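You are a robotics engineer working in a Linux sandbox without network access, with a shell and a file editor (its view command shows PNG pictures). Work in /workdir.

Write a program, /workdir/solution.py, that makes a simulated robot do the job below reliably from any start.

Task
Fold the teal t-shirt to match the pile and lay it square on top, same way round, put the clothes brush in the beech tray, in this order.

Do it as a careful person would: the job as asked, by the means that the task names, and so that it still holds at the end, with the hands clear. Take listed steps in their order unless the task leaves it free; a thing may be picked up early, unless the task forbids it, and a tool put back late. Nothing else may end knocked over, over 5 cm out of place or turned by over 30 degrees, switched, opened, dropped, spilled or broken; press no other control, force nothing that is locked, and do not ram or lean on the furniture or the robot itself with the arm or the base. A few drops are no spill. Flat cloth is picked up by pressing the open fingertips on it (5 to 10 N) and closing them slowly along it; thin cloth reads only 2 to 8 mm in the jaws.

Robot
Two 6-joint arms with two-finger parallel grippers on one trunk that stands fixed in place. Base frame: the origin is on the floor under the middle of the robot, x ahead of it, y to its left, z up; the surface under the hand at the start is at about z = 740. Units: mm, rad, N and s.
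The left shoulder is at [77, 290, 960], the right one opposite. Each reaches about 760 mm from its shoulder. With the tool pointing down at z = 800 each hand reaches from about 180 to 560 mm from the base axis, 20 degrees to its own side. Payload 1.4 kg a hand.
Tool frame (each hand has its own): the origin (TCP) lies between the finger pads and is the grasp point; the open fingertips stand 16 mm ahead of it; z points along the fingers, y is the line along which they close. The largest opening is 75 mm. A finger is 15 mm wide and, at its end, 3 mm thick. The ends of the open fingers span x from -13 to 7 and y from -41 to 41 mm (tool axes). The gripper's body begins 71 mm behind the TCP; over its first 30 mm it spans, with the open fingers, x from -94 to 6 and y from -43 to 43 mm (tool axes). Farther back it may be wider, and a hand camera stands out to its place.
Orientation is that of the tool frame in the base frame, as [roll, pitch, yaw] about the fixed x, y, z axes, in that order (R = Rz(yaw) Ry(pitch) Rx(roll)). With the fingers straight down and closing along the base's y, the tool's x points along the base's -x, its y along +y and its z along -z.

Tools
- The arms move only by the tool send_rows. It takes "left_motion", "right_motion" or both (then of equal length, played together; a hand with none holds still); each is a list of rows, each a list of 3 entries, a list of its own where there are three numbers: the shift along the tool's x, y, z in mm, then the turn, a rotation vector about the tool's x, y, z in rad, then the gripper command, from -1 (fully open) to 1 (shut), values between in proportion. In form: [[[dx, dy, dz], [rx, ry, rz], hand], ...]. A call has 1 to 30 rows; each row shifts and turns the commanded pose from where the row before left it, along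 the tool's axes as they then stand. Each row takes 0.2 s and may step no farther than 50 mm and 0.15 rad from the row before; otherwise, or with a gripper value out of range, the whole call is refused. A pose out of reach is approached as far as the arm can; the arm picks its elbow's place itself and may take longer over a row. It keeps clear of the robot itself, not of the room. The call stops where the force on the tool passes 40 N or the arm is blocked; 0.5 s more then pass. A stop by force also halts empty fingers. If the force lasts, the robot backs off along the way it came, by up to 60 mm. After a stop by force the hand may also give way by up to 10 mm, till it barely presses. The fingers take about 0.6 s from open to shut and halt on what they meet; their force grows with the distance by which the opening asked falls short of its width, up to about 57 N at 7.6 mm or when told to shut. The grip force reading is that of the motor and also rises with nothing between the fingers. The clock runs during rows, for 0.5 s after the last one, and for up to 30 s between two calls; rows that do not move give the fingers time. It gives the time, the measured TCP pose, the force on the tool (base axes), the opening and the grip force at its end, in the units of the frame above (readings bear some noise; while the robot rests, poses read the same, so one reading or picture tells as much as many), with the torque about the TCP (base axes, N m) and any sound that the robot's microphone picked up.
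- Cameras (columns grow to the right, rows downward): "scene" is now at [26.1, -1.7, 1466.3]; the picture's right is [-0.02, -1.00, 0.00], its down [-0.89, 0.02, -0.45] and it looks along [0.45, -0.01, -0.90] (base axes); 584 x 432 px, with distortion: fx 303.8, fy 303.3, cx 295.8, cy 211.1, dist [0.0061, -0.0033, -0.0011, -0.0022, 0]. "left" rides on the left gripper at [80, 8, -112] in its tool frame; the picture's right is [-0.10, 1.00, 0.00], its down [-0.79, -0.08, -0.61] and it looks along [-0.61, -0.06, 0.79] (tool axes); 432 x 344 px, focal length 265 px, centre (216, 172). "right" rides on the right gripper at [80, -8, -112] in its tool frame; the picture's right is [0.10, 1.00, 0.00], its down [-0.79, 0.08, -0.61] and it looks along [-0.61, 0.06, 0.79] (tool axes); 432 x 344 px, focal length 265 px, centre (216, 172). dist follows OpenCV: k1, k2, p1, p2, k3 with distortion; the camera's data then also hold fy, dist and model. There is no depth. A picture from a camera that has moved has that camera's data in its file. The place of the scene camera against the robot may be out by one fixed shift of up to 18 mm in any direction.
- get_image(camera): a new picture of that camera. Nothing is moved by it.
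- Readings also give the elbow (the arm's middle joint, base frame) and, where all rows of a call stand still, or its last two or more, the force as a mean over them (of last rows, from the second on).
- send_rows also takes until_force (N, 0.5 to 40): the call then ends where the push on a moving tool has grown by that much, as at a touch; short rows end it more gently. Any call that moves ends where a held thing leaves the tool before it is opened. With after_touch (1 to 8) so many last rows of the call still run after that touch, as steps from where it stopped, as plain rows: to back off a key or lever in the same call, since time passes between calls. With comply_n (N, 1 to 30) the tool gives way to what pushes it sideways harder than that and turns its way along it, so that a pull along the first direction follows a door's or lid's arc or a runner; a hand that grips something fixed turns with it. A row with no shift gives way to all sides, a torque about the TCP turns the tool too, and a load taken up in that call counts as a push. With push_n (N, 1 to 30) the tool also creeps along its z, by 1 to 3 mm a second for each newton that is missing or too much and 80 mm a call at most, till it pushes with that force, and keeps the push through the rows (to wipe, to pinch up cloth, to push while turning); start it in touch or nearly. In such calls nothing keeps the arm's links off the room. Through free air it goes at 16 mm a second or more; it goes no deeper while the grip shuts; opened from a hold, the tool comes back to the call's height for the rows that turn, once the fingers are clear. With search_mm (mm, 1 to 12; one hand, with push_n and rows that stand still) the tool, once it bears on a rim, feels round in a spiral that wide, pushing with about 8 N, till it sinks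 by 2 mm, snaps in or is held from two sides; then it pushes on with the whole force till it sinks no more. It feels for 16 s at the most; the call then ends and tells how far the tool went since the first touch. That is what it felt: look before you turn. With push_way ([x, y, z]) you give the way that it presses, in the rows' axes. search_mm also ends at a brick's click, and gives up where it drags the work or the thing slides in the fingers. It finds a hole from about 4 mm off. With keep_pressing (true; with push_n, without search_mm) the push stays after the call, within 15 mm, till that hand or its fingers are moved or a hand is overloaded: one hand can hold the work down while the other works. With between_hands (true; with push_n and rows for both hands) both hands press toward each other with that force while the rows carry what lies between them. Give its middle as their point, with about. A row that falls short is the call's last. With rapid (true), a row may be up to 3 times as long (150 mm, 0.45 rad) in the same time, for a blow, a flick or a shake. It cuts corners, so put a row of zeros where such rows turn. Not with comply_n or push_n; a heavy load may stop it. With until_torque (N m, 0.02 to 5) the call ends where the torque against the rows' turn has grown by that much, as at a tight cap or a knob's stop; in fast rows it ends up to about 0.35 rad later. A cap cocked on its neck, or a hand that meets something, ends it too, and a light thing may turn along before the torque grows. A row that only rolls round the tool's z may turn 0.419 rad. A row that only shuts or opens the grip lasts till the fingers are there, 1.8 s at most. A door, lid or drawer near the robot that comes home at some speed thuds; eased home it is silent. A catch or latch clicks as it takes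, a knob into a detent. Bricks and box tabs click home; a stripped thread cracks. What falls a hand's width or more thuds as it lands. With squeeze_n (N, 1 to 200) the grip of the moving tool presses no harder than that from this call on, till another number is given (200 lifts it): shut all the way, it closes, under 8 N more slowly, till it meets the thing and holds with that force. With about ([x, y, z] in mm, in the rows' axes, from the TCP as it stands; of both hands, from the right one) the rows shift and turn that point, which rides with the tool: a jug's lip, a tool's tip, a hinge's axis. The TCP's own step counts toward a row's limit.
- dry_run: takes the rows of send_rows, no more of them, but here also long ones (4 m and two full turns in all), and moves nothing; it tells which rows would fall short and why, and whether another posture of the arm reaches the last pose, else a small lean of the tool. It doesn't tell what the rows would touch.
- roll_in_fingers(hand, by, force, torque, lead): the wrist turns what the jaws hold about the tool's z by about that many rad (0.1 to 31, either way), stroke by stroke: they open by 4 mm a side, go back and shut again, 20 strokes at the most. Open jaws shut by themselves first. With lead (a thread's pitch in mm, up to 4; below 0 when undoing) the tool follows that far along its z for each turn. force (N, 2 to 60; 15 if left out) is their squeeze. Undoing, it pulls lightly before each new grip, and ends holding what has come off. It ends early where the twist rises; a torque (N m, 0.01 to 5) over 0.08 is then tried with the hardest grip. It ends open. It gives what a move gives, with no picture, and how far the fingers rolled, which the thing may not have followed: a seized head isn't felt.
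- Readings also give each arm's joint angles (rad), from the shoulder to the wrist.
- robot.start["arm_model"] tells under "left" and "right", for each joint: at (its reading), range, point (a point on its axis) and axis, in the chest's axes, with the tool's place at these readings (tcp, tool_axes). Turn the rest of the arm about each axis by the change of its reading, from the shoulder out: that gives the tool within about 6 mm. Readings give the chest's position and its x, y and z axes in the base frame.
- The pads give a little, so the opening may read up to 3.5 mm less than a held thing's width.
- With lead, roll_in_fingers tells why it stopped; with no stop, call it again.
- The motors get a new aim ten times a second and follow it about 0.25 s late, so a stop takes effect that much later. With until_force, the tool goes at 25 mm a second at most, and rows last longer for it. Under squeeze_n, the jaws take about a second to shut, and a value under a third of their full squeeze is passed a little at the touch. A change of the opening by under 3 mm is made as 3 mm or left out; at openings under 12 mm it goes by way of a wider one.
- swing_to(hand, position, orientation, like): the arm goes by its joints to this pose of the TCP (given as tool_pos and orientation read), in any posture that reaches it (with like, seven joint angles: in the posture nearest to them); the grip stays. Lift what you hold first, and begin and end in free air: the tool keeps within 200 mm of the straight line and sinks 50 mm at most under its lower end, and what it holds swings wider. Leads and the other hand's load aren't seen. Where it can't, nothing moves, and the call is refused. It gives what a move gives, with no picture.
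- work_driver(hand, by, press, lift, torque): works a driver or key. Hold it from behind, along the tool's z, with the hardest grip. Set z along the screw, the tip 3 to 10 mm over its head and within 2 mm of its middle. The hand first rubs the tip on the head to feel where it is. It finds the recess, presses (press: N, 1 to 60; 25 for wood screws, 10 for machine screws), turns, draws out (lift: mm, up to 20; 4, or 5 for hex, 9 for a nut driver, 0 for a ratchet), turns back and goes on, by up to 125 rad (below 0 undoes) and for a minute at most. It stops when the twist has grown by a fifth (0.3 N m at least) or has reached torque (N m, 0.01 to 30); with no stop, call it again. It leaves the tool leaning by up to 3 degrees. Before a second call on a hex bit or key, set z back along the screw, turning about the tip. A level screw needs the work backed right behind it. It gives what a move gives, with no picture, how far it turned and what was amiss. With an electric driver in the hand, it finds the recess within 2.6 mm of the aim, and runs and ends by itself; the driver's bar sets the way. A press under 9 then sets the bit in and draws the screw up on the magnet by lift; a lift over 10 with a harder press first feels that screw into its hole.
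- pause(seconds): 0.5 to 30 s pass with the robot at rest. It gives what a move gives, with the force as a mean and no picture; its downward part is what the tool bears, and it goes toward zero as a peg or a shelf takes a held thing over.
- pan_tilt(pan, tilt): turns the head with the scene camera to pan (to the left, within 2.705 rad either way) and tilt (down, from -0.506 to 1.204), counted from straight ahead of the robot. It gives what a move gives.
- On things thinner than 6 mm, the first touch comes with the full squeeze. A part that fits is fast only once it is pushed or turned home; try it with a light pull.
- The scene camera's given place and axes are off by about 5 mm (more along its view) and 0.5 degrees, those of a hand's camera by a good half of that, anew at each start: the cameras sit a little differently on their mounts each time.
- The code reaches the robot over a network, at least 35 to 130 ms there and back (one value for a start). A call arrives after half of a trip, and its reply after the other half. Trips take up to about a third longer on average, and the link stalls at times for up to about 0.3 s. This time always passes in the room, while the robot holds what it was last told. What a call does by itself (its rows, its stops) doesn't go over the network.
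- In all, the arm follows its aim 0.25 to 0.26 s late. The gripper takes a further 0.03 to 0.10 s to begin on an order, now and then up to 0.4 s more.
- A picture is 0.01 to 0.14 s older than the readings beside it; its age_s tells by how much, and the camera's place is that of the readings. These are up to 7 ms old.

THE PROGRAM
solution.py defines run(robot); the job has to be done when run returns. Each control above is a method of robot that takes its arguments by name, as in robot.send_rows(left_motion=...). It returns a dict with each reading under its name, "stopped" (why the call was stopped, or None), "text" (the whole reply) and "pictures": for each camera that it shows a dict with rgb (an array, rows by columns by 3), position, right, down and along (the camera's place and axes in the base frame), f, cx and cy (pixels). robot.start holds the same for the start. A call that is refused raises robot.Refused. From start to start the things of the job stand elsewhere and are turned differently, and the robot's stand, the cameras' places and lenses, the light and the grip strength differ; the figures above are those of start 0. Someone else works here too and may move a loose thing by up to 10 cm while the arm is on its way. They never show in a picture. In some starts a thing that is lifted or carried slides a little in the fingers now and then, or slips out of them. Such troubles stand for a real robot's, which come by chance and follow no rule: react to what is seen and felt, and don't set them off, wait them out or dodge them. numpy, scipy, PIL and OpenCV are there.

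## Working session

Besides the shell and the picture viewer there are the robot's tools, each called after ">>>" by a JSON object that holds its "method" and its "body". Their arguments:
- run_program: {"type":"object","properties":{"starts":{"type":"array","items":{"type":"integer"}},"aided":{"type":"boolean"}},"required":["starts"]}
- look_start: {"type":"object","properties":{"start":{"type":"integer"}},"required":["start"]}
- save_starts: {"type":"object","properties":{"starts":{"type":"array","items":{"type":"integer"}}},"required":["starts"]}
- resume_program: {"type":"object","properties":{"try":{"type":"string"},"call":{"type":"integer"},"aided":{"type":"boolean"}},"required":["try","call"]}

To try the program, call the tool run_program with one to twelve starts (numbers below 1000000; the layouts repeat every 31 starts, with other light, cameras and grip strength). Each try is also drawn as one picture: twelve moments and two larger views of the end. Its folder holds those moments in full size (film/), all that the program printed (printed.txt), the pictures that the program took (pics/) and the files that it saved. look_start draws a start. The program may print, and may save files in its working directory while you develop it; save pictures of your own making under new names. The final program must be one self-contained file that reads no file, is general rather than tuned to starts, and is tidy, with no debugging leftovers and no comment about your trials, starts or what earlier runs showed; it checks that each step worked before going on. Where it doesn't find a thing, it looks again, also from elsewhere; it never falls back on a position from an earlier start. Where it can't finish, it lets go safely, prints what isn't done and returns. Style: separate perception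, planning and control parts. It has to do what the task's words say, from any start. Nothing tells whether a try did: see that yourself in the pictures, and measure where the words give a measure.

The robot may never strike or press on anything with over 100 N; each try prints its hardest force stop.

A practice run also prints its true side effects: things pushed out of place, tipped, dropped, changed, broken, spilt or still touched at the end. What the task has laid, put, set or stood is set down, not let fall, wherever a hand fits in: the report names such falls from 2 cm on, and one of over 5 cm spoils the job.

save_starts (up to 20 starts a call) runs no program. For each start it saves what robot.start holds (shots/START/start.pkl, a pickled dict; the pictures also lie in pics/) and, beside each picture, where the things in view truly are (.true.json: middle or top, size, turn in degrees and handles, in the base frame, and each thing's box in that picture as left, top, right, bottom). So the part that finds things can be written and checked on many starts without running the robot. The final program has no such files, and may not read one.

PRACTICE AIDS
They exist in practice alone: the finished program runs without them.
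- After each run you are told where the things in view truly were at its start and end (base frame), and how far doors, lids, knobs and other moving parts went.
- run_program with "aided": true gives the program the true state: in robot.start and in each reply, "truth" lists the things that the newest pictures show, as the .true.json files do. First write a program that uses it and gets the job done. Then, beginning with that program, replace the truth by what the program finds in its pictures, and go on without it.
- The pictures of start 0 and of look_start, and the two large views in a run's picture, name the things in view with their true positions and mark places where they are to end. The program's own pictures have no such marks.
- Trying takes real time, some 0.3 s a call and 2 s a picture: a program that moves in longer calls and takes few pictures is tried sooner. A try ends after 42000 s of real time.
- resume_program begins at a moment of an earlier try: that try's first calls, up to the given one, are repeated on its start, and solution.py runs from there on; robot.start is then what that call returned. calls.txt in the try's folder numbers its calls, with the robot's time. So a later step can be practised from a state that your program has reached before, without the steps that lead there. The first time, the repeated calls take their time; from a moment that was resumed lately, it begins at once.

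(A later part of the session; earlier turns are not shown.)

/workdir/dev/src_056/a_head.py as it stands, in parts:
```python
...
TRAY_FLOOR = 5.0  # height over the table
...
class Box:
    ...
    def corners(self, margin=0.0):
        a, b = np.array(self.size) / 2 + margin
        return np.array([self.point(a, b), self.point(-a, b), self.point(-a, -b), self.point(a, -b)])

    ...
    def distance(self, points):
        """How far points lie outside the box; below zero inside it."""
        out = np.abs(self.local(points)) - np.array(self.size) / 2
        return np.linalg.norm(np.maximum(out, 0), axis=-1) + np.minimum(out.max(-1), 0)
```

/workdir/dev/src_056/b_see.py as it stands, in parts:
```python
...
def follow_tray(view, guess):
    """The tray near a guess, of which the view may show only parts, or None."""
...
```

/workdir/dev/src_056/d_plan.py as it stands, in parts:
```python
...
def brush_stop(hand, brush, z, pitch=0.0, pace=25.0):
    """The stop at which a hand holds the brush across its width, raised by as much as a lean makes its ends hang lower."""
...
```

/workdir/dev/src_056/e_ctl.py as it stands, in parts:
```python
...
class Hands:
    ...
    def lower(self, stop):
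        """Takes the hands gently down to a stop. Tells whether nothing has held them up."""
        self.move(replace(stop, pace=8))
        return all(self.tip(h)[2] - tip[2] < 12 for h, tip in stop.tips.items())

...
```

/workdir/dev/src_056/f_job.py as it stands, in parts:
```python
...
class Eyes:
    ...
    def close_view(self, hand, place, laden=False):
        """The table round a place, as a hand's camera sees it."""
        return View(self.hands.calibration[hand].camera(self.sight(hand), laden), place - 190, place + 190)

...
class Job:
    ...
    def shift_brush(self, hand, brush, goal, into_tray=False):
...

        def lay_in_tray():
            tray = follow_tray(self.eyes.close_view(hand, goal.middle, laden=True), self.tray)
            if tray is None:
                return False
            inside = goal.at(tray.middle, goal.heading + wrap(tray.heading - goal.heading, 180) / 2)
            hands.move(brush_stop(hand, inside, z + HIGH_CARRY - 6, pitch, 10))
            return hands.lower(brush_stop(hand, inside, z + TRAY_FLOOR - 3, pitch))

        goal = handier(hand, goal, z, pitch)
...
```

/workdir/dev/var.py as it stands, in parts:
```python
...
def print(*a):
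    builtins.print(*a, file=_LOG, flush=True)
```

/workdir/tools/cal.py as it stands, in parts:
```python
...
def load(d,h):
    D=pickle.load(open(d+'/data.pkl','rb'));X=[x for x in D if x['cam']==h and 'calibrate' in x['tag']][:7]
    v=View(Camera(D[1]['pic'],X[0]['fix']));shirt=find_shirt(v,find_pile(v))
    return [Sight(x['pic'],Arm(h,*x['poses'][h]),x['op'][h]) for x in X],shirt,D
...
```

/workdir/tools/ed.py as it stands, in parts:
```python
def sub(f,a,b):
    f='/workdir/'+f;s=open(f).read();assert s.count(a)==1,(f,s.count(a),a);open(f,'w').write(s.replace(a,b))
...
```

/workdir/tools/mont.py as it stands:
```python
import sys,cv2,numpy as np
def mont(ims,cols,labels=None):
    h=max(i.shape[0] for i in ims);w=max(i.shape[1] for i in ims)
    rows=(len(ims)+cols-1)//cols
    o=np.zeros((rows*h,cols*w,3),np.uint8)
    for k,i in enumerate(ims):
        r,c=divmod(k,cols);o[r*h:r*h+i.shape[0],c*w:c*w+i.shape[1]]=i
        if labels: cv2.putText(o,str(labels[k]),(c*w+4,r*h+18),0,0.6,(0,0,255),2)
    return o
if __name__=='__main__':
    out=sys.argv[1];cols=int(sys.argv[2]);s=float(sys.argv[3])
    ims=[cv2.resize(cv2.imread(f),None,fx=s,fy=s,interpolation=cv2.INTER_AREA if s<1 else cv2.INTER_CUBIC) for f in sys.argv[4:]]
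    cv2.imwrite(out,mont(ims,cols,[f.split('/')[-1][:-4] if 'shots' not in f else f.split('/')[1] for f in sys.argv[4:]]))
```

```bash
cd /workdir && cat src/b_see.py
```

```text
# ---------------------------------------------------------------------------------------------
# Perception
# ---------------------------------------------------------------------------------------------

OUTLINE_SHORTFALL = 1.5  # by which the cloth's outline in a scene picture lies inside its edge
DRAG_PIVOT = 50.0  # how far ahead of its middle a folded shirt turns when it is dragged by its front edge


class Camera:
    """The place, axes and lens with which a picture was taken."""

    def __init__(self, picture, fix=np.zeros(6)):
        self.rgb = np.array(picture["rgb"], np.float32)
        self.eye = np.array(picture["position"], float) + fix[:3]
        self.axes = turn(fix[3:]) @ np.array([picture["right"], picture["down"], picture["along"]], float).T
        self.focal = np.array([picture["f"], picture.get("fy", picture["f"])])
        self.centre = np.array([picture["cx"], picture["cy"]])
        self.dist = picture.get("dist", [0.0] * 5)

    def pixels(self, points):
        local = (points - self.eye) @ self.axes
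        x, y = (np.clip(local[..., i] / np.maximum(local[..., 2], 1.0), -2, 2) for i in (0, 1))
        k1, k2, p1, p2, k3 = self.dist
        r = x * x + y * y
        swell = 1 + r * (k1 + r * (k2 + r * k3))
        bent = [x * swell + 2 * p1 * x * y + p2 * (r + 2 * x * x), y * swell + 2 * p2 * x * y + p1 * (r + 2 * y * y)]
        return np.stack(bent, -1) * self.focal + self.centre

    def colours(self, points):
        """The colours seen toward a two-dimensional array of points; NaN outside the picture."""
        return cv2.remap(self.rgb, self.pixels(points).astype(np.float32), None, cv2.INTER_LINEAR, borderValue=(math.nan,) * 3)

    def rays(self, pixels):
        """Directions toward pixels, for a lens without distortion."""
        return np.column_stack([(pixels - self.centre) / self.focal, np.ones(len(pixels))]) @ self.axes.T


def plate_edge(picture):
    """Rays from the scene camera to the rim of the robot's dark plate, each with the rim's true place and outward direction."""
    camera = Camera(picture)
    front, side, top = PLATE_CORNER
    rim = [(x, y, s, 0) for y in np.arange(40 - side, side - 39, 12) for x, s in ((front, 1), (PLATE_REAR, -1))]
    rim += [(x, s * side, 0, s) for x in np.arange(PLATE_REAR + 12, front - 11, 4) for s in (-1, 1)]
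    points, outward = np.array([at(r[:2], top) for r in rim]), np.array([at(r[2:], 0) for r in rim])
    steps = np.arange(-40, 40.1, 0.25)
    grey = camera.colours(points[:, None] + steps[:, None] * outward[:, None]).mean(2)
    blur = lambda width, order: np.nan_to_num(gaussian_filter1d(grey, width, order=order, mode="nearest"))
    rise, rows = blur(4, 1), np.arange(len(grey))
    peak = (rise / (blur(12, 0) + 10)).argmax(1)
    peak = np.where(np.abs(np.arange(len(steps)) - peak[:, None]) < 10, rise, 0).argmax(1)
    deep, inner, outer = (np.nan_to_num(grey[rows, np.clip(peak + d, 0, len(steps) - 1)]) for d in (-40, -14, 14))
    good = (outer > 1.2 * inner + 4) & (inner < 1.8 * np.nanmedian(grey[:, :40]))
    good &= (np.abs(inner - deep) < 0.25 * (outer - inner)) & (np.abs(steps[peak]) < 35)
    return (points + steps[peak, None] * outward - camera.eye)[good], points[good], outward[good]


def aim_scene_camera(pictures):
    """The shift and turn of the scene camera that bring the robot's plate to where its pictures show it."""
    rays, points, outward = (np.vstack(part) for part in zip(*map(plate_edge, pictures)))
    doubt = np.array([9.0, 9.0, 6.0, 0.005, 0.005, 0.005])

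    def misfit(fix, slack):
        eye, turned = np.array(pictures[0]["position"]) + fix[:3], rays @ turn(fix[3:]).T
        gaps = ((eye + turned * (PLATE_CORNER[2] - eye[2]) / turned[:, 2:] - points) * outward).sum(1) / slack
        return np.concatenate([0.7 * tempered(gaps), fix / doubt])

    fix = np.zeros(6)
    for slack in (12.0, 5.0, 2.0, 1.0):
        fix = least_squares(misfit, fix, x_scale=doubt, args=(slack,)).x
    return fix


class View:
    """A picture redrawn as a part of the table seen from straight above, with masks of what lies there."""

    def __init__(self, camera, low=(120.0, -720.0), high=(900.0, 760.0), step=1.5):
        self.eye, self.low, self.step = camera.eye, np.array(low, float), step
        y, x = np.mgrid[low[1]:high[1]:step, low[0]:high[0]:step]
        self.grid = np.stack([x, y], -1)
        rgb = camera.colours(np.stack([x, y, np.full_like(x, CLOTH_Z)], -1))
        self.seen = np.isfinite(rgb[..., 0])
        if self.eye[0] < PLATE_CORNER[0] and self.eye[2] > PLATE_CORNER[2] + 100:
            over = self.lifted(self.grid, PLATE_CORNER[2])
            self.seen &= (over[..., 0] > PLATE_CORNER[0] + 2) | (np.abs(over[..., 1]) > PLATE_CORNER[1] + 2)
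        rgb = cv2.GaussianBlur(np.nan_to_num(rgb, nan=100.0), (0, 0), 1.0) + 6
        greyish = self.seen & (rgb.min(2) > 0.75 * rgb.max(2)) & (rgb.max(2) < 235)
        if greyish.any():
            cast = np.median(rgb[greyish], axis=0)
            rgb = rgb * cast.mean() / cast
        red, green, blue = np.moveaxis(rgb, -1, 0)
        self.brightness = rgb.mean(2)
        self.vivid = 1 - rgb.min(2) / rgb.max(2)
        self.redness = (red - green) / np.maximum(red - blue, 1)
        self.teal = self.seen & (green > 1.45 * red) & (blue > 0.76 * green) & (blue < 1.3 * green)
        self.warm = self.seen & (red > 1.3 * blue) & (red > green) & (green > blue)

    def lifted(self, points, z):
        """Where things that seem to lie at these places of the table are, if they are at height z."""
        return self.eye[:2] + (points - self.eye[:2]) * (self.eye[2] - z) / (self.eye[2] - CLOTH_Z)

    def dropped(self, points, z):
        """Where on the table points at height z seem to lie."""
        return self.eye[:2] + (points - self.eye[:2]) * (self.eye[2] - CLOTH_Z) / (self.eye[2] - z)

    def sample(self, layer, points):
        cells = np.round((np.asarray(points) - self.low) / self.step).astype(int)
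        return layer[np.clip(cells[..., 1], 0, layer.shape[0] - 1), np.clip(cells[..., 0], 0, layer.shape[1] - 1)]

    def outlines(self, mask, least_area, neck=6.0):
        """The outlines of a mask's patches, largest first, with links narrower than neck cut."""
        size = 2 * round(neck / self.step / 2) + 1
        mask = cv2.morphologyEx(mask.astype(np.uint8), cv2.MORPH_CLOSE, np.ones((3, 3), np.uint8))
        cv2.drawContours(mask, cv2.findContours(mask, cv2.RETR_EXTERNAL, cv2.CHAIN_APPROX_NONE)[0], -1, 1, cv2.FILLED)
        mask = cv2.morphologyEx(mask, cv2.MORPH_OPEN, cv2.getStructuringElement(cv2.MORPH_ELLIPSE, (size, size)))
        found = [self.low + self.step * c[:, 0] for c in cv2.findContours(mask, cv2.RETR_EXTERNAL, cv2.CHAIN_APPROX_NONE)[0]]
        return sorted((o for o in found if area(o) > least_area), key=area, reverse=True)

    def true_edge(self, outline):
        """The part of an outline that is not merely the edge of what the camera sees."""
        inner = cv2.erode(self.seen.astype(np.uint8), np.ones((7, 7), np.uint8), borderValue=0)
        return outline[self.sample(inner, outline) > 0]


def area(outline):
    return cv2.contourArea(outline.astype(np.float32))


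def bounding_box(outline):
    """The smallest box round an outline, headed along its longer side."""
    middle, (a, b), angle = cv2.minAreaRect(outline.astype(np.float32))
    return Box(np.array(middle), wrap(angle + 90 * (b > a), 180), (max(a, b), min(a, b)))


def beyond(points, corners):
    """How far each point lies outside the convex hull of the corners; below zero inside it."""
    planes = ConvexHull(corners).equations
    return (points @ planes[:, :2].T + planes[:, 2]).max(-1)


@dataclass
class Shape:
    """A thing's size, the corners and heights that make its silhouette, and how far its edge may stray from that."""
    size: tuple
    heights: tuple
    corners: tuple = None
    stray: float = 3.0

    def silhouette(self, view, middle, heading):
        box = Box(middle, heading, self.size)
        corners = np.array([box.point(*c) for c in self.corners]) if self.corners else box.corners()
        return np.vstack([view.dropped(corners, TABLE_Z + z) for z in self.heights])

    def fit(self, view, outline, guess):
        """Moves the silhouette from a guess onto an outline. Also gives the share of it that the outline bears out."""
        points = view.true_edge(outline)[::2]
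        pose = np.array([*guess.middle, guess.heading])

        def gaps(pose, points):
            return beyond(points, self.silhouette(view, pose[:2], pose[2]))

        for slack in np.maximum((15.0, 6.0, 3.0), self.stray):
            near = points[np.abs(gaps(pose, points)) < 4 * slack]
            if len(near) > 12:
                pose = least_squares(lambda p: np.append(gaps(p, near), (p[:2] - guess.middle) / 4), pose, loss="cauchy", f_scale=slack).x
        borne = (np.abs(gaps(pose, points)) < 6 + self.stray).sum() * 2.2 * view.step
        return Box(pose[:2], pose[2], self.size), borne / ConvexHull(self.silhouette(view, pose[:2], pose[2])).area

    def fits(self, view, outlines, weight=1.0):
        """The thing's place on each outline that suits it, with a score."""
        for outline in outlines:
            box = bounding_box(view.lifted(outline, TABLE_Z + np.mean(self.heights)))
            if 0.6 < box.size[0] / self.size[0] < 1.45 and box.size[1] < self.size[1] + 80:
                box, share = self.fit(view, outline, box)
                if share > 0.5:
                    yield box, weight * min(share, 1.0)


def best(fits):
    """The place with the highest score, or None."""
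    return max(fits, key=lambda fit: fit[1], default=(None, 0))[0]


PILE = Shape((234.0, 204.0), (20, 30), ((118, 103), (-113, 95), (-116, -105), (108, -110)))
TOPPED_PILE = Shape(PILE.size, (30, 60), ((114, 110), (-116, 100), (-116, -100), (114, -110)), 12.0)
TRAY = Shape((191.0, 102.0), (11, 29))
BRUSH = Shape((118.0, 43.0), (22, 39))
TIPPED_BRUSH = Shape((118.0, 43.0), (6, 40), ((59, 9), (-59, 9), (-59, -9), (59, -9)))


def find_tray(view):
    outlines = [o for o in view.outlines(view.warm, 9000) if area(o) < 32000]
    return best(TRAY.fits(view, outlines))


def follow_tray(view, guess):
    """The tray near a guess, of which the view may show only parts, or None."""
    outlines = view.outlines(view.warm & (guess.distance(view.grid) < 60), 150)
    if not outlines:
        return None
    tray = TRAY.fit(view, np.vstack(outlines), guess)[0]
    gaps = beyond(view.grid, TRAY.silhouette(view, tray.middle, tray.heading))
    agreeing = (view.warm & (gaps < 6)).sum()
    disagreeing = (view.seen & ~view.warm & (gaps < -8)).sum() + (view.warm & (gaps > 6) & (gaps < 60)).sum()
    return tray if agreeing > 4 * disagreeing and norm(tray.middle - guess.middle) < 35 else None


def find_brush(view):
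    """The brush, by the wood of its back, which is redder than that of the tray."""
    surely, likely = (view.outlines(view.warm & (view.redness > least) & (view.redness < 0.8), 1200, 12) for least in (0.565, 0.51))
    return best([*BRUSH.fits(view, surely), *BRUSH.fits(view, likely, 0.88), *TIPPED_BRUSH.fits(view, surely + likely, 0.8)])


def print_place(view, outline):
    """The middle of the pale print within a garment's outline, or None."""
    inside = cv2.fillPoly(np.zeros(view.seen.shape, np.uint8), [((outline - view.low) / view.step).astype(np.int32)], 1)
    patches = view.outlines((inside > 0) & view.seen & ~view.teal, 800, 12)
    return patches[0].mean(0) if patches else None


def find_pile(view):
    """The pile of folded shirts, headed away from the print on its top."""
    for outline in view.outlines(view.teal, 25000, 20)[::-1]:
        box = bounding_box(view.lifted(outline, PILE_TOP))
        if box.size[0] < 300:
            mark = print_place(view, outline)
            collar = 0.0 if mark is None else heading(box.middle - view.lifted(mark, PILE_TOP))
            return follow_pile(view, [box.at(box.middle, collar + wrap(box.heading - collar, 90))])
    return None


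def follow_pile(view, guesses, shape=PILE, strip=None):
    """The pile near one of the guesses (the likeliest first), apart from the strip if one lies there, or None."""
    outlines = view.outlines(view.teal & (strip is None or strip.distance(view.grid) > 6), 15000, 8)
    fits = []
    for rank, guess in enumerate(guesses if outlines else []):
        outline = max(outlines, key=lambda o: cv2.pointPolygonTest(o.astype(np.float32), guess.middle.tolist(), True))
        mark = print_place(view, outline)
        for box, share in (shape.fit(view, outline, guess.at(guess.middle, guess.heading + t)) for t in (0, -15, 15)):
            behind = 0.0 if mark is None else -box.local(view.lifted(mark, TABLE_Z + max(shape.heights)))[0]
            if share > 0.35:
                fits.append((box, share + min(behind, 45) / 200 - rank / 200))  # the outline alone is nearly square
    return best(fits)


def teal_points(view, pile):
    """Where a view shows cloth at the height of the pile's top, in the pile's axes."""
    solid = cv2.morphologyEx(view.teal.astype(np.uint8), cv2.MORPH_OPEN, np.ones((3, 3), np.uint8))
    return pile.local(view.lifted(view.grid[solid > 0], PILE_TOP))


def follow_top(view, pile):
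    """Where the pile's top shirt lies, if its rear edge shows that it has been dragged backward; otherwise None."""
    points = teal_points(view, pile)
    points = points[np.abs(points[:, 1]) < 75]
    if len(points) < 1000:
        return None
    planes = ConvexHull(points).equations
    ahead, left, offset = planes[planes[:, 0] < 0].T
    corner, middle = ((-(left * station + offset) / ahead).max() for station in (-55, 0))
    dragged, turned = middle + pile.size[0] / 2 - 4, math.degrees(math.atan2(corner - middle, 55))
    if not -90 < dragged < -8 or abs(turned) > 20:
        return None
    return pile.at(pile.point(DRAG_PIVOT + dragged, 0) - DRAG_PIVOT * way(pile.heading + turned), pile.heading + turned)


def shoulder_overhang(view, pile):
    """How far the right shoulder of the shirt that is being drawn onto the pile stands out over its side."""
    ahead, left = teal_points(view, pile).T
    return max(-left[np.abs(ahead - 125) < 25].min(initial=0) - pile.size[1] / 2, 0)


def find_shirt(view, pile):
    """The outline of the loose shirt, counterclockwise, or None."""
    off_pile = beyond(view.grid, PILE.silhouette(view, pile.middle, pile.heading)) > 8
    outlines = view.outlines(view.teal & off_pile, 30000, 8)
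    if not outlines:
        return None
    return outlines[0] if cv2.contourArea(outlines[0].astype(np.float32), True) > 0 else outlines[0][::-1]


def edge_point(outline, corner_heading, distance):
    """A point of an outline and the inward heading there, a distance on (counterclockwise) from its outermost corner."""
    path = np.roll(outline, -int(np.argmax(outline @ way(corner_heading))), axis=0)[::int(np.sign(distance))]
    reach = np.maximum.accumulate(np.linalg.norm(path - path[0], axis=1))
    before, point, after = (path[np.abs(reach - abs(distance) - d) < 8].mean(0) for d in (-45, 0, 10))
    return point, heading(after - before) + 90 * np.sign(distance)


def strip_edges(outline, strip, ahead):
    """How far to the left of a strip's axis its right and its left edge lie at a station."""
    local = strip.local(outline)
    across = local[np.abs(local[:, 0] - ahead) < 15, 1]
    middle = (across.min() + across.max()) / 2
    return np.median(across[across <= middle]), np.median(across[across >= middle])


def measure_strip(outline, about):
    """The box along the middle line of the shirt with its sides folded under, headed roughly as given."""
    box = bounding_box(outline)
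    box = box.at(box.middle, about + wrap(box.heading - about, 180))
    stations = np.linspace(-0.42, 0.36, 12) * box.size[0]
    edges = np.array([strip_edges(outline, box, s) for s in stations])
    slope, offset = np.polyfit(stations, edges.mean(1), 1)
    box = box.at(box.point(0, offset), box.heading + math.degrees(math.atan(slope)))
    ahead = box.local(outline)[:, 0]
    hem, collar = np.percentile(ahead, (4, 99))
    return Box(box.point((hem + collar) / 2, 0), box.heading, (collar - hem, float(np.diff(edges).max())))


def find_clutter(view, brush):
    """Points of the table on which something other than the clothes and the brush lies."""
    usual = cv2.medianBlur(np.clip(view.brightness, 0, 255).astype(np.uint8), 61)
    odd = view.seen & ((view.vivid > 0.35) | (view.brightness < 0.75 * usual))
    known = cv2.dilate(view.teal.astype(np.uint8), np.ones((25, 25), np.uint8)) > 0
    known |= beyond(view.grid, np.vstack([BRUSH.silhouette(view, brush.middle, brush.heading), brush.corners()])) < 20
    return np.vstack([np.empty((0, 2)), *view.outlines(odd & ~known, 150, 9)])


def gap_field(outline, margin=300):
    """A function that tells how far points lie outside an outline; below zero inside it."""
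    low = outline.min(0) - margin
    inside = cv2.fillPoly(np.zeros((np.ptp(outline, axis=0)[::-1] + 2 * margin).astype(int), np.uint8), [np.round(outline - low).astype(np.int32)], 1)
    gaps = cv2.GaussianBlur(cv2.distanceTransform(1 - inside, cv2.DIST_L2, 0) - cv2.distanceTransform(inside, cv2.DIST_L2, 0), (0, 0), 1.5)
    return lambda points: map_coordinates(gaps, (points - low).T[::-1], float, order=1, mode="nearest")


class Sight:
    """A hand camera's picture, with the arm's posture as it was read. Places are in tool axes, from the fingertips."""

    def __init__(self, picture, arm, opening):
        self.picture, self.arm, self.camera = picture, arm, Camera(picture)
        self.eye = (self.camera.eye - arm.tip) @ arm.axes
        self.finger_ends = np.array([[8.0, s * (opening / 2 + 1.5), 0.0] for s in (-1, 1)])

    def pixels(self, places):
        return np.round(self.camera.pixels(self.arm.tip + places @ self.arm.axes.T)).astype(np.int32)

    def rays(self, pixels):
        return self.camera.rays(pixels) @ self.arm.axes

    def hidden(self, laden=False):
        """The part of the picture that the hand fills, and with laden the brush in it."""
        mask = np.zeros(self.camera.rgb.shape[:2], np.uint8)
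        mask[int(0.68 * len(mask)):] = 1
        for end, side in zip(self.pixels(self.finger_ends), (-1, 1)):
            cv2.fillPoly(mask, [(end + np.array([(-14, -16), (16, -16), (125, 110), (-24, 110)]) * (side, 1)).astype(np.int32)], 1)
        if laden:
            cv2.fillPoly(mask, [self.pixels(np.array([(72, 25, -24), (72, -25, -24), (-72, -25, -24), (-72, 25, -24)]))], 1)
        return mask > 0

    def cloth_edge(self):
        """Rays to where teal ends."""
        red, green, _ = np.moveaxis(cv2.GaussianBlur(self.camera.rgb, (0, 0), 1.3) + 25, -1, 0)
        edge = cv2.Canny(np.clip(400 * (green - red) / green + 30, 0, 255).astype(np.uint8), 60, 110, L2gradient=True)
        return self.rays(np.argwhere((edge > 0) & ~self.hidden())[::4, ::-1])


def finger_rays(sights):
    """Rays to the ends of the two fingers, which stay in place through sights taken at one opening."""
    green = cv2.GaussianBlur(np.median([sight.camera.rgb[..., 1] for sight in sights], axis=0), (0, 0), 0.8)
    ends = []
    for column, row in sights[0].pixels(sights[0].finger_ends) - 14:
        patch = green[row:row + 36, column:column + 29]
        _, parts = cv2.connectedComponents((patch < (np.percentile(patch, 10) + np.median(patch[:6])) / 2).astype(np.uint8))
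        finger = np.argwhere(parts == np.bincount(parts[-8:].ravel(), minlength=2)[1:].argmax() + 1)
        ends.append(finger[:8].mean(0)[::-1] + (column, row - 1) if len(finger) else (column + 14, row + 14))
    return sights[0].rays(np.array(ends))


def strike(eye, rays, z):
    """Where rays from an eye meet the level z."""
    return (eye + rays * (z - eye[2]) / rays[:, 2:])[:, :2]


class Calibration:
    """How far a hand and its camera truly lie from where they are read."""

    MOUNT_DOUBT = np.array([2.0, 2.0, 3.0, 0.0035, 0.0035, 0.0035])

    def __init__(self, hand):
        self.hand = hand
        upright = [Arm(hand, at(arm_base(hand) + reach * way(0), TABLE_Z), tool_axes()) for reach in (240, 340, 440)]
        self.upright_shifts = np.array([arm.flaws()[:, :3] for arm in upright])  # here the readings are nearly true
        self.mount, self.sizes = np.zeros(6), np.zeros(len(upright[0].flaws()))

    def learn(self, sights, weights, outline):
        """Finds the sizes of the arm's flaws with which the sights show the shirt on its known outline. Tells whether they then do."""
        gap, fingers = gap_field(outline), finger_rays(sights)
        edges = [(sight, sight.arm.flaws(), sight.cloth_edge()) for sight in sights]

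        def gaps(mount, sizes):
            for sight, flaws, rays in edges:
                tip, axes = sight.arm.changed(sizes @ flaws)
                rays = rays @ (axes @ turn(mount[3:])).T
                yield gap(strike(tip + axes @ (sight.eye + mount[:3]), rays, CLOTH_Z + 1)) - OUTLINE_SHORTFALL

        def misfit(guess, slack):
            mount, sizes = guess[:6] * self.MOUNT_DOUBT, guess[6:]
            ends = strike(sights[0].eye + mount[:3], fingers @ turn(mount[3:]).T, 0) - sights[0].finger_ends[:, :2]
            parts = [guess, 4 * tempered(ends.ravel() / 2), ((sizes @ self.upright_shifts - (0, 0, 0.8)) / (7, 7, 1)).ravel()]
            for off, weight in zip(gaps(mount, sizes), weights):
                parts.append(8 * weight / math.sqrt(len(off) + 30) * off / np.hypot(off, slack))  # the edges of other things do not pull
            return np.concatenate(parts)

        guess = np.zeros(6 + len(self.sizes))
        for slack in (26.0, 13.0, 7.0):
            guess = least_squares(misfit, guess, args=(slack,), ftol=1e-5, max_nfev=60).x
        self.mount, self.sizes = guess[:6] * self.MOUNT_DOUBT, guess[6:]
        return np.count_nonzero(np.abs(np.concatenate([*gaps(self.mount, self.sizes)])) < 5) > 0.33 * sum(len(rays) for *_, rays in edges)

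    def true_pose(self, tip, axes):
        arm = Arm(self.hand, tip, axes)
        return arm.changed(self.sizes @ arm.flaws())

    def read_pose(self, tip, axes):
        """What is read when the hand truly has this pose."""
        wanted = Arm(self.hand, tip, axes)
        for _ in range(2):
            tip, axes = wanted.changed(-self.sizes @ Arm(self.hand, tip, axes).flaws())
        return tip, axes

    def camera(self, sight, laden):
        """The camera of a sight as it truly stood, blind where the hand is in its way."""
        tip, axes = self.true_pose(sight.arm.tip, sight.arm.axes)
        shift = tip + axes @ (sight.eye + self.mount[:3]) - sight.camera.eye
        camera = Camera(sight.picture, np.concatenate([shift, rotvec_of(axes @ turn(self.mount[3:]) @ sight.arm.axes.T)]))
        camera.rgb[sight.hidden(laden)] = math.nan
        return camera
```

```bash
cd /workdir && cat tools/pics.py; ls runs/053_start218/pics | sed -n 1,200p | tr '\n' ' '; grep -n -A4 -E "^#13[1-4] " runs/053_start218/log.txt | cut -c1-330; sed -n '131,136p' runs/053_start218/calls.txt | cut -c1-300
```

```text
"""pics.py RUN_start:n ... : raw pictures by call number"""
import sys,pickle,cv2,numpy as np;sys.path.insert(0,'/workdir/tools')
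from mont import mont
ims=[];C={}
for a in sys.argv[2:]:
    r,k,n=a.split(':');D=C.setdefault((r,k),pickle.load(open(f'/workdir/runs/{r}_start{k}/data.pkl','rb')))
    im=next(x for x in D if x['n']==int(n))['pic']['rgb'];im=np.array(im,'u1')[:,:,::-1]
    ims.append(cv2.resize(im,(432,344)) if im.shape[1]!=432 else im.copy())
cv2.imwrite('/workdir/v/a.png',mont(ims,int(sys.argv[1]),[a[4:] for a in sys.argv[2:]]))
000_left.json 000_left.png 000_right.json 000_right.png 000_scene.json 000_scene.png 002_scene.json 002_scene.png 004_scene.json 004_scene.png 007_right.json 007_right.png 009_right.json 009_right.png 012_right.json 012_right.png 014_right.json 014_right.png 017_right.json 017_right.png 019_right.json 019_right.png 021_right.json 021_right.png 025_left.json 025_left.png 028_left.json 028_left.png 030_left.json 030_left.png 033_left.json 033_left.png 035_left.json 035_left.png 037_left.json 037_left.png 040_left.json 040_left.png 042_scene.json 042_scene.png 044_left.json 044_left.png 056_scene.json 056_scene.png 060_right.json 060_right.png 065_left.json 065_left.png 074_scene.json 074_scene.png 090_scene.json 090_scene.png 101_scene.json 101_scene.png 105_left.json 105_left.png 106_right.json 106_right.png 115_scene.json 115_scene.png 126_scene.json 126_scene.png 141_scene.json 141_scene.png 143_left.json 143_left.png 153_scene.json 153_scene.png 155_right.json 155_right.png 162_right.json 162_right.png 172_scene.json 172_scene.png 174_right.json 174_right.png 180_right.json 180_right.png 190_scene.json 190_scene.png 192_right.json 192_right.png 198_right.json 198_right.png 208_scene.json 208_scene.png 210_right.json 210_right.png 216_right.json 216_right.png 226_scene.json 226_scene.png 228_right.json 228_right.png 234_right.json 234_right.png 244_scene.json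 244_scene.png 246_right.json 246_right.png 252_right.json 252_right.png 258_scene.json 258_scene.png 336:#131 put_brush_in_tray>shift_brush t=278.5 wall=1582 
337-    r tip=[ 581. -383.  793.] err=[ 3. -2.  0.] rot=2 z=[ 0.1  -0.02 -0.99] y=[0.97 0.21 0.1 ] F=[1. 0. 0.] op=39.3 gf=48
338:#132 pic right put_brush_in_tray>shift_brush
339-   NOTE follow_tray Box(np.array([572., -382]), -78.0, (191, 102))
340:#133 put_brush_in_tray>shift_brush t=279.5 wall=1584 
341-    r tip=[ 574. -382.  782.] err=[ 2. -0. -4.] rot=2 z=[ 0.07 -0.02 -1.  ] y=[0.98 0.21 0.07] F=[-4.  1. -0.] op=39.3 gf=48
342:#134 put_brush_in_tray>shift_brush>lower t=281.2 wall=1586 
343-    r tip=[ 575. -383.  775.] err=[ 3. -1. 22.] rot=3 z=[ 0.07 -0.02 -1.  ] y=[0.98 0.21 0.07] F=[-5.  1.  7.] op=39.3 gf=48
344-#135 put_brush_in_tray>shift_brush t=284.1 wall=1589 
345-    r tip=[ 548. -262.  794.] err=[ 4. -1.  4.] rot=1 z=[ 0.02 -0.01 -1.  ] y=[0.84 0.55 0.01] F=[-8. -1. -0.] op=39.3 gf=49
346-#136 put_brush_in_tray>shift_brush t=286.1 wall=1591 
131 276.2 s send_rows
132 278.5 s send_rows
133 278.6 s get_image
134 279.5 s send_rows
135 281.2 s send_rows
136 284.1 s send_rows
```

```bash
cd /workdir && cat dev/log.py; cat tools/rep.py
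```

```text
import time, builtins, os, pickle, traceback
_LOG = open("log.txt", "w") if os.getcwd() != "/workdir" else None
_T0 = time.time()
_N = [0]
DATA = []


def log(*a):
    builtins.print(*a, file=_LOG, flush=True)


def _where():
    return ">".join(f.name for f in traceback.extract_stack() if f.name in dir(Job) + ["park", "pinch", "let_go", "calibrate", "slide", "set_down", "feel_table", "lower"] and f.name not in ("work", "__init__"))


def _b(b):
    return f"Box(np.array([{b.middle[0]:.0f}., {b.middle[1]:.0f}]), {b.heading:.1f}, ({b.size[0]:.0f}, {b.size[1]:.0f}))" if isinstance(b, Box) else type(b).__name__


def _send(self, poses, old=Hands.send, **k):
    ok = old(self, poses, **k)
    _N[0] += 1
    L = self.reply
    log(f"#{_N[0]} {_where()} t={L['time_s']} wall={time.time()-_T0:.0f}", L['stopped'] or "")
    for h in poses[0]:
        p, R = self.pose(h)
        log(f"    {h[0]} tip={p.round()} err={np.round(p-self.aim[h][0])} rot={np.degrees(norm(rotvec_of(R @ self.aim[h][1].T))):.0f} z={R[:,2].round(2)} y={R[:,1].round(2)} F={np.round(L[h+'_ft_force'])} op={L[h+'_opening']} gf={L[h+'_grasp_force']:.0f}")
    extra = [l for l in L["text"].split("\n") if not l.startswith(("time_s", "left_", "right_", "left joints", "right joints", "chest", "head", "stops so far"))]
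    if extra and _LOG:
        log("   TEXT", extra)
    return ok


def _leg(self, start, stop, old=Hands.leg):
    out = old(self, start, stop)
    self.strain = max(Arm(h, at(self.aim[h][0], max(self.aim[h][0][2], stop.floor)), self.aim[h][1]).strain(stop.floor).max() for h in stop.tips)
    off = {h: round(np.degrees(norm(rotvec_of(stop.axes[h].T @ self.aim[h][1])))) for h in stop.axes if h in stop.tips and stop.floor == 745 and stop.tips[h][2] < 755}
    if self.strain > 0.03 or max(off.values(), default=0) > 6:
        log("   !! strain", _where(), round(self.strain, 2), off, {h: np.round(p).tolist() for h, p in stop.tips.items()})
    return out


def _picture(self, camera):
    r = self.robot.get_image(camera=camera)
    _N[0] += 1
    T = r.get("truth", [])
    T = T if isinstance(T, list) else T.get("things", [])
    log(f"#{_N[0]} pic {camera} {_where()}")
    for t in T if camera == "scene" else []:
        if t["name"].startswith("folded") or t["name"] == "clothes brush":
            log("   truth", t["name"][:7], t["centre"], t["yaw"] + 90)
    DATA.append(dict(n=_N[0], cam=camera, tag=_where(), truth=T, fix=self.fix, pic=r["pictures"][camera], poses={h: self.hands.reading(h) for h in HANDS}, op={h: self.hands.opening(h) for h in HANDS}, cal={h: (c.mount, c.sizes) for h, c in self.hands.calibration.items()}))
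    if _LOG:
        pickle.dump(DATA, open("data.pkl", "wb"))
    return r["pictures"][camera]


def _find(self, name, finder, fresh=True, old=Eyes.find):
    out = old(self, name, finder, fresh)
    log("   SEEN", name, _b(out))
    return out


def _spy(name):
    old = globals()[name]

    def new(*a, **k):
        out = old(*a, **k)
        log("   NOTE", name, _b(out) if isinstance(out, Box) or out is None else np.round(out).tolist())
        return out
    globals()[name] = new


for _n in ("plan_strip", "plan_brush_rest", "measure_strip", "plan_arcs", "find_brush", "follow_tray"):
    _spy(_n)
Hands.send, Hands.leg, Eyes.picture, Eyes.find = _send, _leg, _picture, _find


def _learn(self, *a, old=Calibration.learn):
    ok = old(self, *a)
    p = a[0][-1].arm
    log("   NOTE cal", self.hand, np.round(self.true_pose(p.tip, p.axes)[0] - p.tip), np.round(np.degrees((self.sizes @ p.flaws())[3:])), np.round(self.mount[:3]), ok)
    return ok


Calibration.learn = _learn
_EYES = []


def _eyes(self, *a, old=Eyes.__init__):
    old(self, *a)
    _EYES.append(self)


def _pinch(self, places, *a, old=Hands.pinch, **k):
    old(self, places, *a, **k)
    for h in places:
        log("   PINCH", h, places[h].round(), self.opening(h))
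        _EYES[-1].picture(h)


Eyes.__init__, Hands.pinch = _eyes, _pinch
_spy("follow_top")
_spy("shoulder_overhang")
_BIAS = [0.0]


def _flip(held, axes, strip, pile, askew, old=flip_course):
    log("   NOTE askew", round(float(askew), 1), _BIAS[0])
    return old(held, axes, strip, pile, askew + _BIAS[0])


flip_course = _flip
"""rep.py RUN : one line a start: pinches, strip, berth error, packet against the top box, pile against its start"""
import sys;sys.path.insert(0,'/workdir/tools')
from show import *
I=lambda v:' '.join(f'{x:.0f}' for x in np.ravel(v))
def shirt(x): return next((t for t in x['truth'] if t['name'].startswith('teal')),None)
def packet(x):
    B=boxes(x);t=shirt(x)
    if not B or not t: return '-'
    c=B[0].local(np.array(t['corners'])[:,:2]);c=[c[np.argmax(c@d)] for d in ((1,1),(1,-1),(-1,1),(-1,-1))]
    h=B[0].local(np.array(t['own_corners'])[:2,:2])
    return f"top L{c[0][1]:.0f} R{-c[1][1]:.0f} a{c[0][0]:.0f},{c[1][0]:.0f} fold L{c[2][1]:.0f} R{-c[3][1]:.0f} a{c[2][0]:.0f},{c[3][0]:.0f} neck {I(B[0].local(np.array(t['neck'][:2])))} hem {I(h[:,0])} z{t['top_z']-776:.0f}"
def rel(B,ref): return '/'.join(I([*r.local(b.middle),wrap(b.heading-r.heading)]) for b,r in zip(B,ref))
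if __name__=='__main__':
  for d in runs(sys.argv[1],[int(k) for k in sys.argv[2:]]):
    D=pickle.load(open(d+'/data.pkl','rb'));L=open(d+'/log.txt').read()
    s=f"{num(d)}: "+' '.join(h[0]+o for h,o in re.findall(r'PINCH (\w+) .* ([\d.]+)\n',L))
    x=pick(D,'berth');t=shirt(x);B=boxes(x)
    if t and B:
        c=B[0].local(np.array(t['corners'])[:,:2]);c=np.array([c[np.argmax(c@d)] for d in ((1,1),(1,-1),(-1,1),(-1,-1))]);s+=f" | strip {I(c[:,1]*[1,-1,1,-1])} gap {c[2:,0].mean()-117:.0f}"
    s+=' | '+packet(pick(D,'end'))+'\n      berth '+rel(B[1:],B)+' drag '+rel(boxes(pick(D,'laid'))[:1],B)+' back '+rel(boxes(pick(D,'back')),boxes(D[1]))+' end '+rel(boxes(pick(D,'end')),boxes(D[1]))
    T={t['name']:t for t in pick(D,'end')['truth']};b=T.get('clothes brush');tr=T.get('tee tray')
    if b and tr: s+=' brush '+I([*Box(np.array(tr['top'][:2]),tr['yaw'],0).local(np.array(b['centre'][:2])),b['centre'][2]-761,b['tilt']])
    print(s,'TEXT%d'%L.count('TEXT') if 'TEXT' in L else '')
```

```bash
cd /workdir && python3 tools/pics.py 3 053:218:132 053:218:149 053:218:222; OMP_NUM_THREADS=1 python3 tools/rep.py 053 218; OMP_NUM_THREADS=1 python3 tools/rep.py 048 40 63;  OMP_NUM_THREADS=1 python3 tools/rep.py 056 249 258; python3 - <<'E'
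import pickle
D=pickle.load(open('runs/053_start218/data.pkl','rb'))
for t in D[-1]['truth']:
    if 'tray' in t['name'] or 'brush' in t['name']: print(t)
for x in D:
    if x['n'] in (132,149,217):
        for t in x['truth']:
            if 'brush' in t['name']: print(x['n'],t)
E
```

```text
218: r3.9 l2.9 l2.6 r4.4 | strip 77 110 91 112 gap 27 | top L113 R88 a111,132 fold L98 R99 a-110,-92 neck 125 14 hem 93 110 z44
      berth 3 -0 -3 drag -15 5 -6 back 9 150 -1/21 152 5 end 11 8 -5/30 6 1 brush 7 4 0 0 
40: r4.8 l2.8 l4.7 r3.4 | strip 73 123 87 116 gap 26 | top L105 R105 a103,94 fold L107 R90 a-113,-121 neck 110 3 hem 86 84 z39
      berth 3 -0 -3 drag -1 -0 0 back 33 204 1/32 205 3 end 22 3 -2/28 1 0 brush -5 2 0 0 
63: r3.4 l2.9 l6.8 r3.4 | strip 84 97 87 90 gap 20 | top L95 R109 a108,100 fold L93 R82 a-117,-115 neck 113 -7 hem 90 78 z41
      berth 6 1 -3 drag -1 1 0 back 24 164 0/25 165 3 end 16 7 -2/24 4 1 brush 7 5 0 0 
249: r4.6 l3.8 l4.6 r4.6 | strip 96 89 97 105 gap 27 | top L96 R106 a106,106 fold L94 R77 a-110,-122 neck 115 -14 hem 100 98 z39
      berth 5 3 -4 drag 0 0 0 back 30 150 0/28 151 4 end 25 13 -3/31 11 0 brush 12 2 0 0 
258: r3.1 l4.1 l4.8 r4.1 | strip 118 76 117 109 gap 23 | top L108 R105 a98,107 fold L100 R97 a-118,-99 neck 113 9 hem 103 109 z43
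      berth 7 2 -3 drag -2 -0 1 back 15 100 -4/23 103 3 end 13 -7 -4/26 -5 2 brush -10 0 0 0 
{'name': 'clothes brush', 'centre': [580.0, -387.0, 761.0], 'size': [40.0, 120.0, 32.0], 'yaw': 13.0, 'tilt': 0, 'foot_top_z': [745.0, 777.0]}
{'name': 'tee tray', 'top': [575.0, -381.0, 745.0], 'size': [180.0, 90.0], 'yaw': -78.0}
{'name': 'beech tray', 'centre': [575.0, -381.0, 752.0], 'size': [190.0, 100.0, 25.0], 'yaw': -78.0, 'tilt': 0, 'foot_top_z': [740.0, 765.0]}
132 {'name': 'clothes brush', 'centre': [586.0, -386.0, 778.0], 'size': [40.0, 120.0, 32.0], 'yaw': 13.0, 'tilt': 5, 'foot_top_z': [759.0, 797.0]}
149 {'name': 'clothes brush', 'centre': [584.0, -391.0, 788.0], 'size': [40.0, 120.0, 32.0], 'yaw': 13.0, 'tilt': 5, 'foot_top_z': [769.0, 808.0]}
217 {'name': 'clothes brush', 'centre': [582.0, -387.0, 785.0], 'size': [40.0, 120.0, 32.0], 'yaw': 13.0, 'tilt': 4, 'foot_top_z': [767.0, 804.0]}
```

View /workdir/v/a.png

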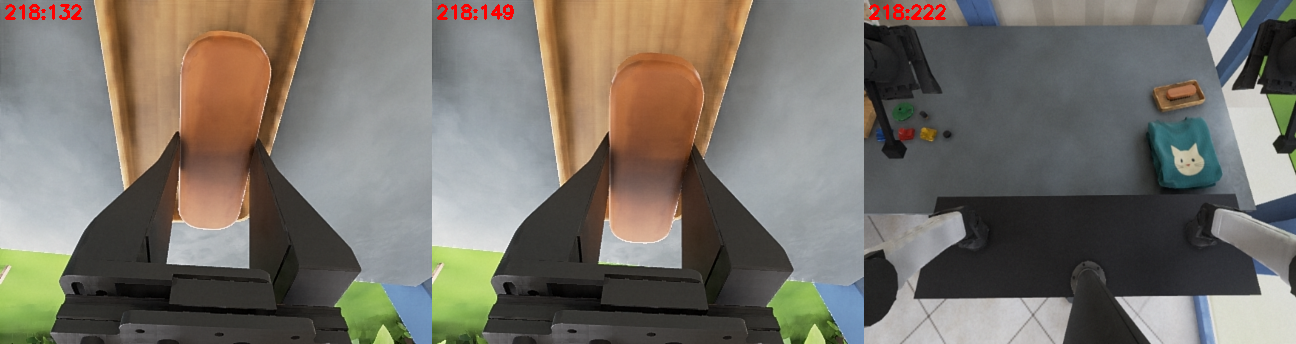

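```bash
cd /workdir && python3 - <<'E'
import sys;sys.path.insert(0,'tools')
from ed import *
sub('src/f_job.py','''        def lay_in_tray():
            tray = follow_tray(self.eyes.close_view(hand, goal.middle, laden=True), self.tray)
            if tray is None:
                return False
''','''        def tray_below():
            return follow_tray(self.eyes.close_view(hand, goal.middle, laden=True), self.tray)

        def lay_in_tray():
            tray = tray_below()
            if tray is None:
                return False
''')
sub('src/f_job.py','''            return hands.lower(brush_stop(hand, inside, z + TRAY_FLOOR - 3, pitch))
''','''            if hands.lower(brush_stop(hand, inside, z + TRAY_FLOOR - 3, pitch)):
                return True
            tray = tray_below()  # the brush is either on the rim, or on the floor and low in the fingers
            return tray is not None and tray.distance(inside.corners()).max() < -5
''')
E
grep -n -B3 -A16 "def tray_below" src/f_job.py; sh mk.sh; cat tools/neat.py; cat tools/show.py; python3 - <<'E'
import pickle
D=pickle.load(open('/workdir/runs/056_start249/data.pkl','rb'))
for t in D[-1]['truth']:
    if 'shirt' in t['name'] or 'fold' in t['name'] or 'pile' in t['name']: print(t)
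E
```

```text
258-                    hands.move(*stops)
259-            return self.holds_brush(hand)
260-
261:        def tray_below():
262-            return follow_tray(self.eyes.close_view(hand, goal.middle, laden=True), self.tray)
263-
264-        def lay_in_tray():
265-            tray = tray_below()
266-            if tray is None:
267-                return False
268-            inside = goal.at(tray.middle, goal.heading + wrap(tray.heading - goal.heading, 180) / 2)
269-            hands.move(brush_stop(hand, inside, z + HIGH_CARRY - 6, pitch, 10))
270-            if hands.lower(brush_stop(hand, inside, z + TRAY_FLOOR - 3, pitch)):
271-                return True
272-            tray = tray_below()  # the brush is either on the rim, or on the floor and low in the fingers
273-            return tray is not None and tray.distance(inside.corners()).max() < -5
274-
275-        goal = handier(hand, goal, z, pitch)
276-        if carry(origin, goal):
277-            if not into_tray:
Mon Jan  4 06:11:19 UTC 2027
"""neat.py RUNS: the program's own measures of the packet in its last picture"""
import sys;sys.path.insert(0,'/workdir/tools')
from show import *
import solution
solution.log=lambda *a:None
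for r in sys.argv[1].split(','):
  out=[]
  for d in runs(r):
    L=open(d+'/log.txt').read();p=eval(re.findall(r'SEEN pile (Box.*)',L)[-1])
    D=pickle.load(open(d+'/data.pkl','rb'));x=[y for y in D if y['cam']=='scene' and 'return_pile' in y['tag']][-1];v=View(Camera(x['pic'],x['fix']))
    O=v.outlines(v.teal,2000,12);s=TOPPED_PILE.silhouette(v,p.middle,p.heading)
    o=v.outlines(v.teal,2000,4)[0];e=v.true_edge(o)
    out.append('%d:%.0f/%.0f'%(num(d),max(beyond(o,s).max() for o in O),-beyond(e,o).min()))
  print(r,' '.join(out))
"""show.py RUN what[,what] [-k starts] : rectified crops (strip, berth, laid, end) with the true boxes"""
import sys,glob,re,pickle,argparse
sys.path.insert(0,'/workdir/tools')
from data import *
from solution import *
from mont import mont
def runs(r,k=None):
    D=[d for x in r.split(',') for d in glob.glob(f'/workdir/runs/{x}_*')]
    return [d for d in sorted(D,key=lambda d:[int(x) for x in re.findall(r'\d+',d)]) if (not k or num(d) in k) and os.path.exists(d+'/data.pkl')]
def num(d): return int(re.findall(r'\d+',d)[1])
def pick(D,what):
    S=[x for x in D if x['cam']=='scene']
    f=dict(first=('survey',-1),strip=('see_strip',0),pushed=('fetch_pile>see_pile',0),berth=('fetch_pile',-1),drawn=('draw_shirt',-1),laid=('fold_onto',0),tidy=('fold_onto',-1),back=('return_pile',0),end=('',-1))[what]
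    S=[x for x in S if f[0] in x['tag']] or S[-1:]
    return S[f[1]]
def boxes(x): return [Box(np.array(t['centre'][:2]),t['yaw']+90,(244,215)) for t in sorted((t for t in x['truth'] if t['name'][:4]=='fold'),key=lambda t:-t['centre'][2])]
def crop(x,b,half,z,s):
    A,L=np.meshgrid(np.arange(half[0],-half[0],-1/s),np.arange(half[1],-half[1],-1/s),indexing='ij')
    P=b.middle+np.stack([A,L],-1)@b.axes()
    return (255*(np.nan_to_num(Camera(x['pic'],x['fix'] if x['fix'] is not None else np.zeros(6)).colours(np.dstack([P,A*0+z])))[:,:,::-1]/255)**.7).astype('u1').copy()
if __name__=='__main__':
    a=argparse.ArgumentParser();a.add_argument('run');a.add_argument('t');a.add_argument('-k',type=int,nargs='*');a.add_argument('-s',type=float,default=.7);a.add_argument('-c',type=int,default=6);a=a.parse_args()
    ims=[];R=runs(a.run,a.k)
    for d in R:
        D=pickle.load(open(d+'/data.pkl','rb'));col=[]
        for w in a.t.split(','):
            x=pick(D,w);B=boxes(x)
            if w=='strip': im=crop(x,Box(np.array([424.,177]),77,0),(270,170),746,a.s)
            elif w in('first','drawn'): im=crop(x,Box(np.array([470.,40]),0,0),(280,330),746,a.s)
            elif w=='berth': im=crop(x,Box(np.array([394.,47]),77,0),(400,170),746,a.s)
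            else:
                if not B:
                    v=View(Camera(x['pic'],x['fix']));B=[follow_pile(v,[find_pile(v)],TOPPED_PILE)]
                im=crop(x,B[0],(170,170),793,a.s)
                for b,c in zip(B[:1],((0,0,255),)): cv2.polylines(im,[np.round((170-B[0].local(b.corners()))*a.s)[:,::-1].astype('i4')],True,c)
            col.append(im)
        ims.append(np.vstack(col) if len(R)>1 else mont(col,len(col)))
    cv2.imwrite('/workdir/v/a.png',mont(ims,min(a.c,len(ims)),[num(d) for d in R]))
{'name': 'teal t-shirt', 'centre': [325.0, -340.0, 793.0], 'corners': [[216.0, -417.0, 799.0], [445.0, -438.0, 800.0], [438.0, -236.0, 795.0], [222.0, -246.0, 801.0]], 'top_z': 815.0, 'own_corners': [[434.0, -315.0, 789.0], [436.0, -411.0, 787.0], [365.0, -272.0, 791.0], [384.0, -404.0, 796.0]], 'lies_open': 0.27, 'neck': [450.0, -346.0, 783.0]}
{'name': 'folded teal t-shirt', 'centre': [335.0, -336.0, 771.0], 'size': [215.0, 244.0, 21.0], 'yaw': -88.0, 'tilt': 0, 'foot_top_z': [761.0, 781.0]}
{'name': 'folded teal t-shirt', 'centre': [343.0, -332.0, 750.0], 'size': [215.0, 244.0, 21.0], 'yaw': -88.0, 'tilt': 0, 'foot_top_z': [738.0, 762.0]}
```

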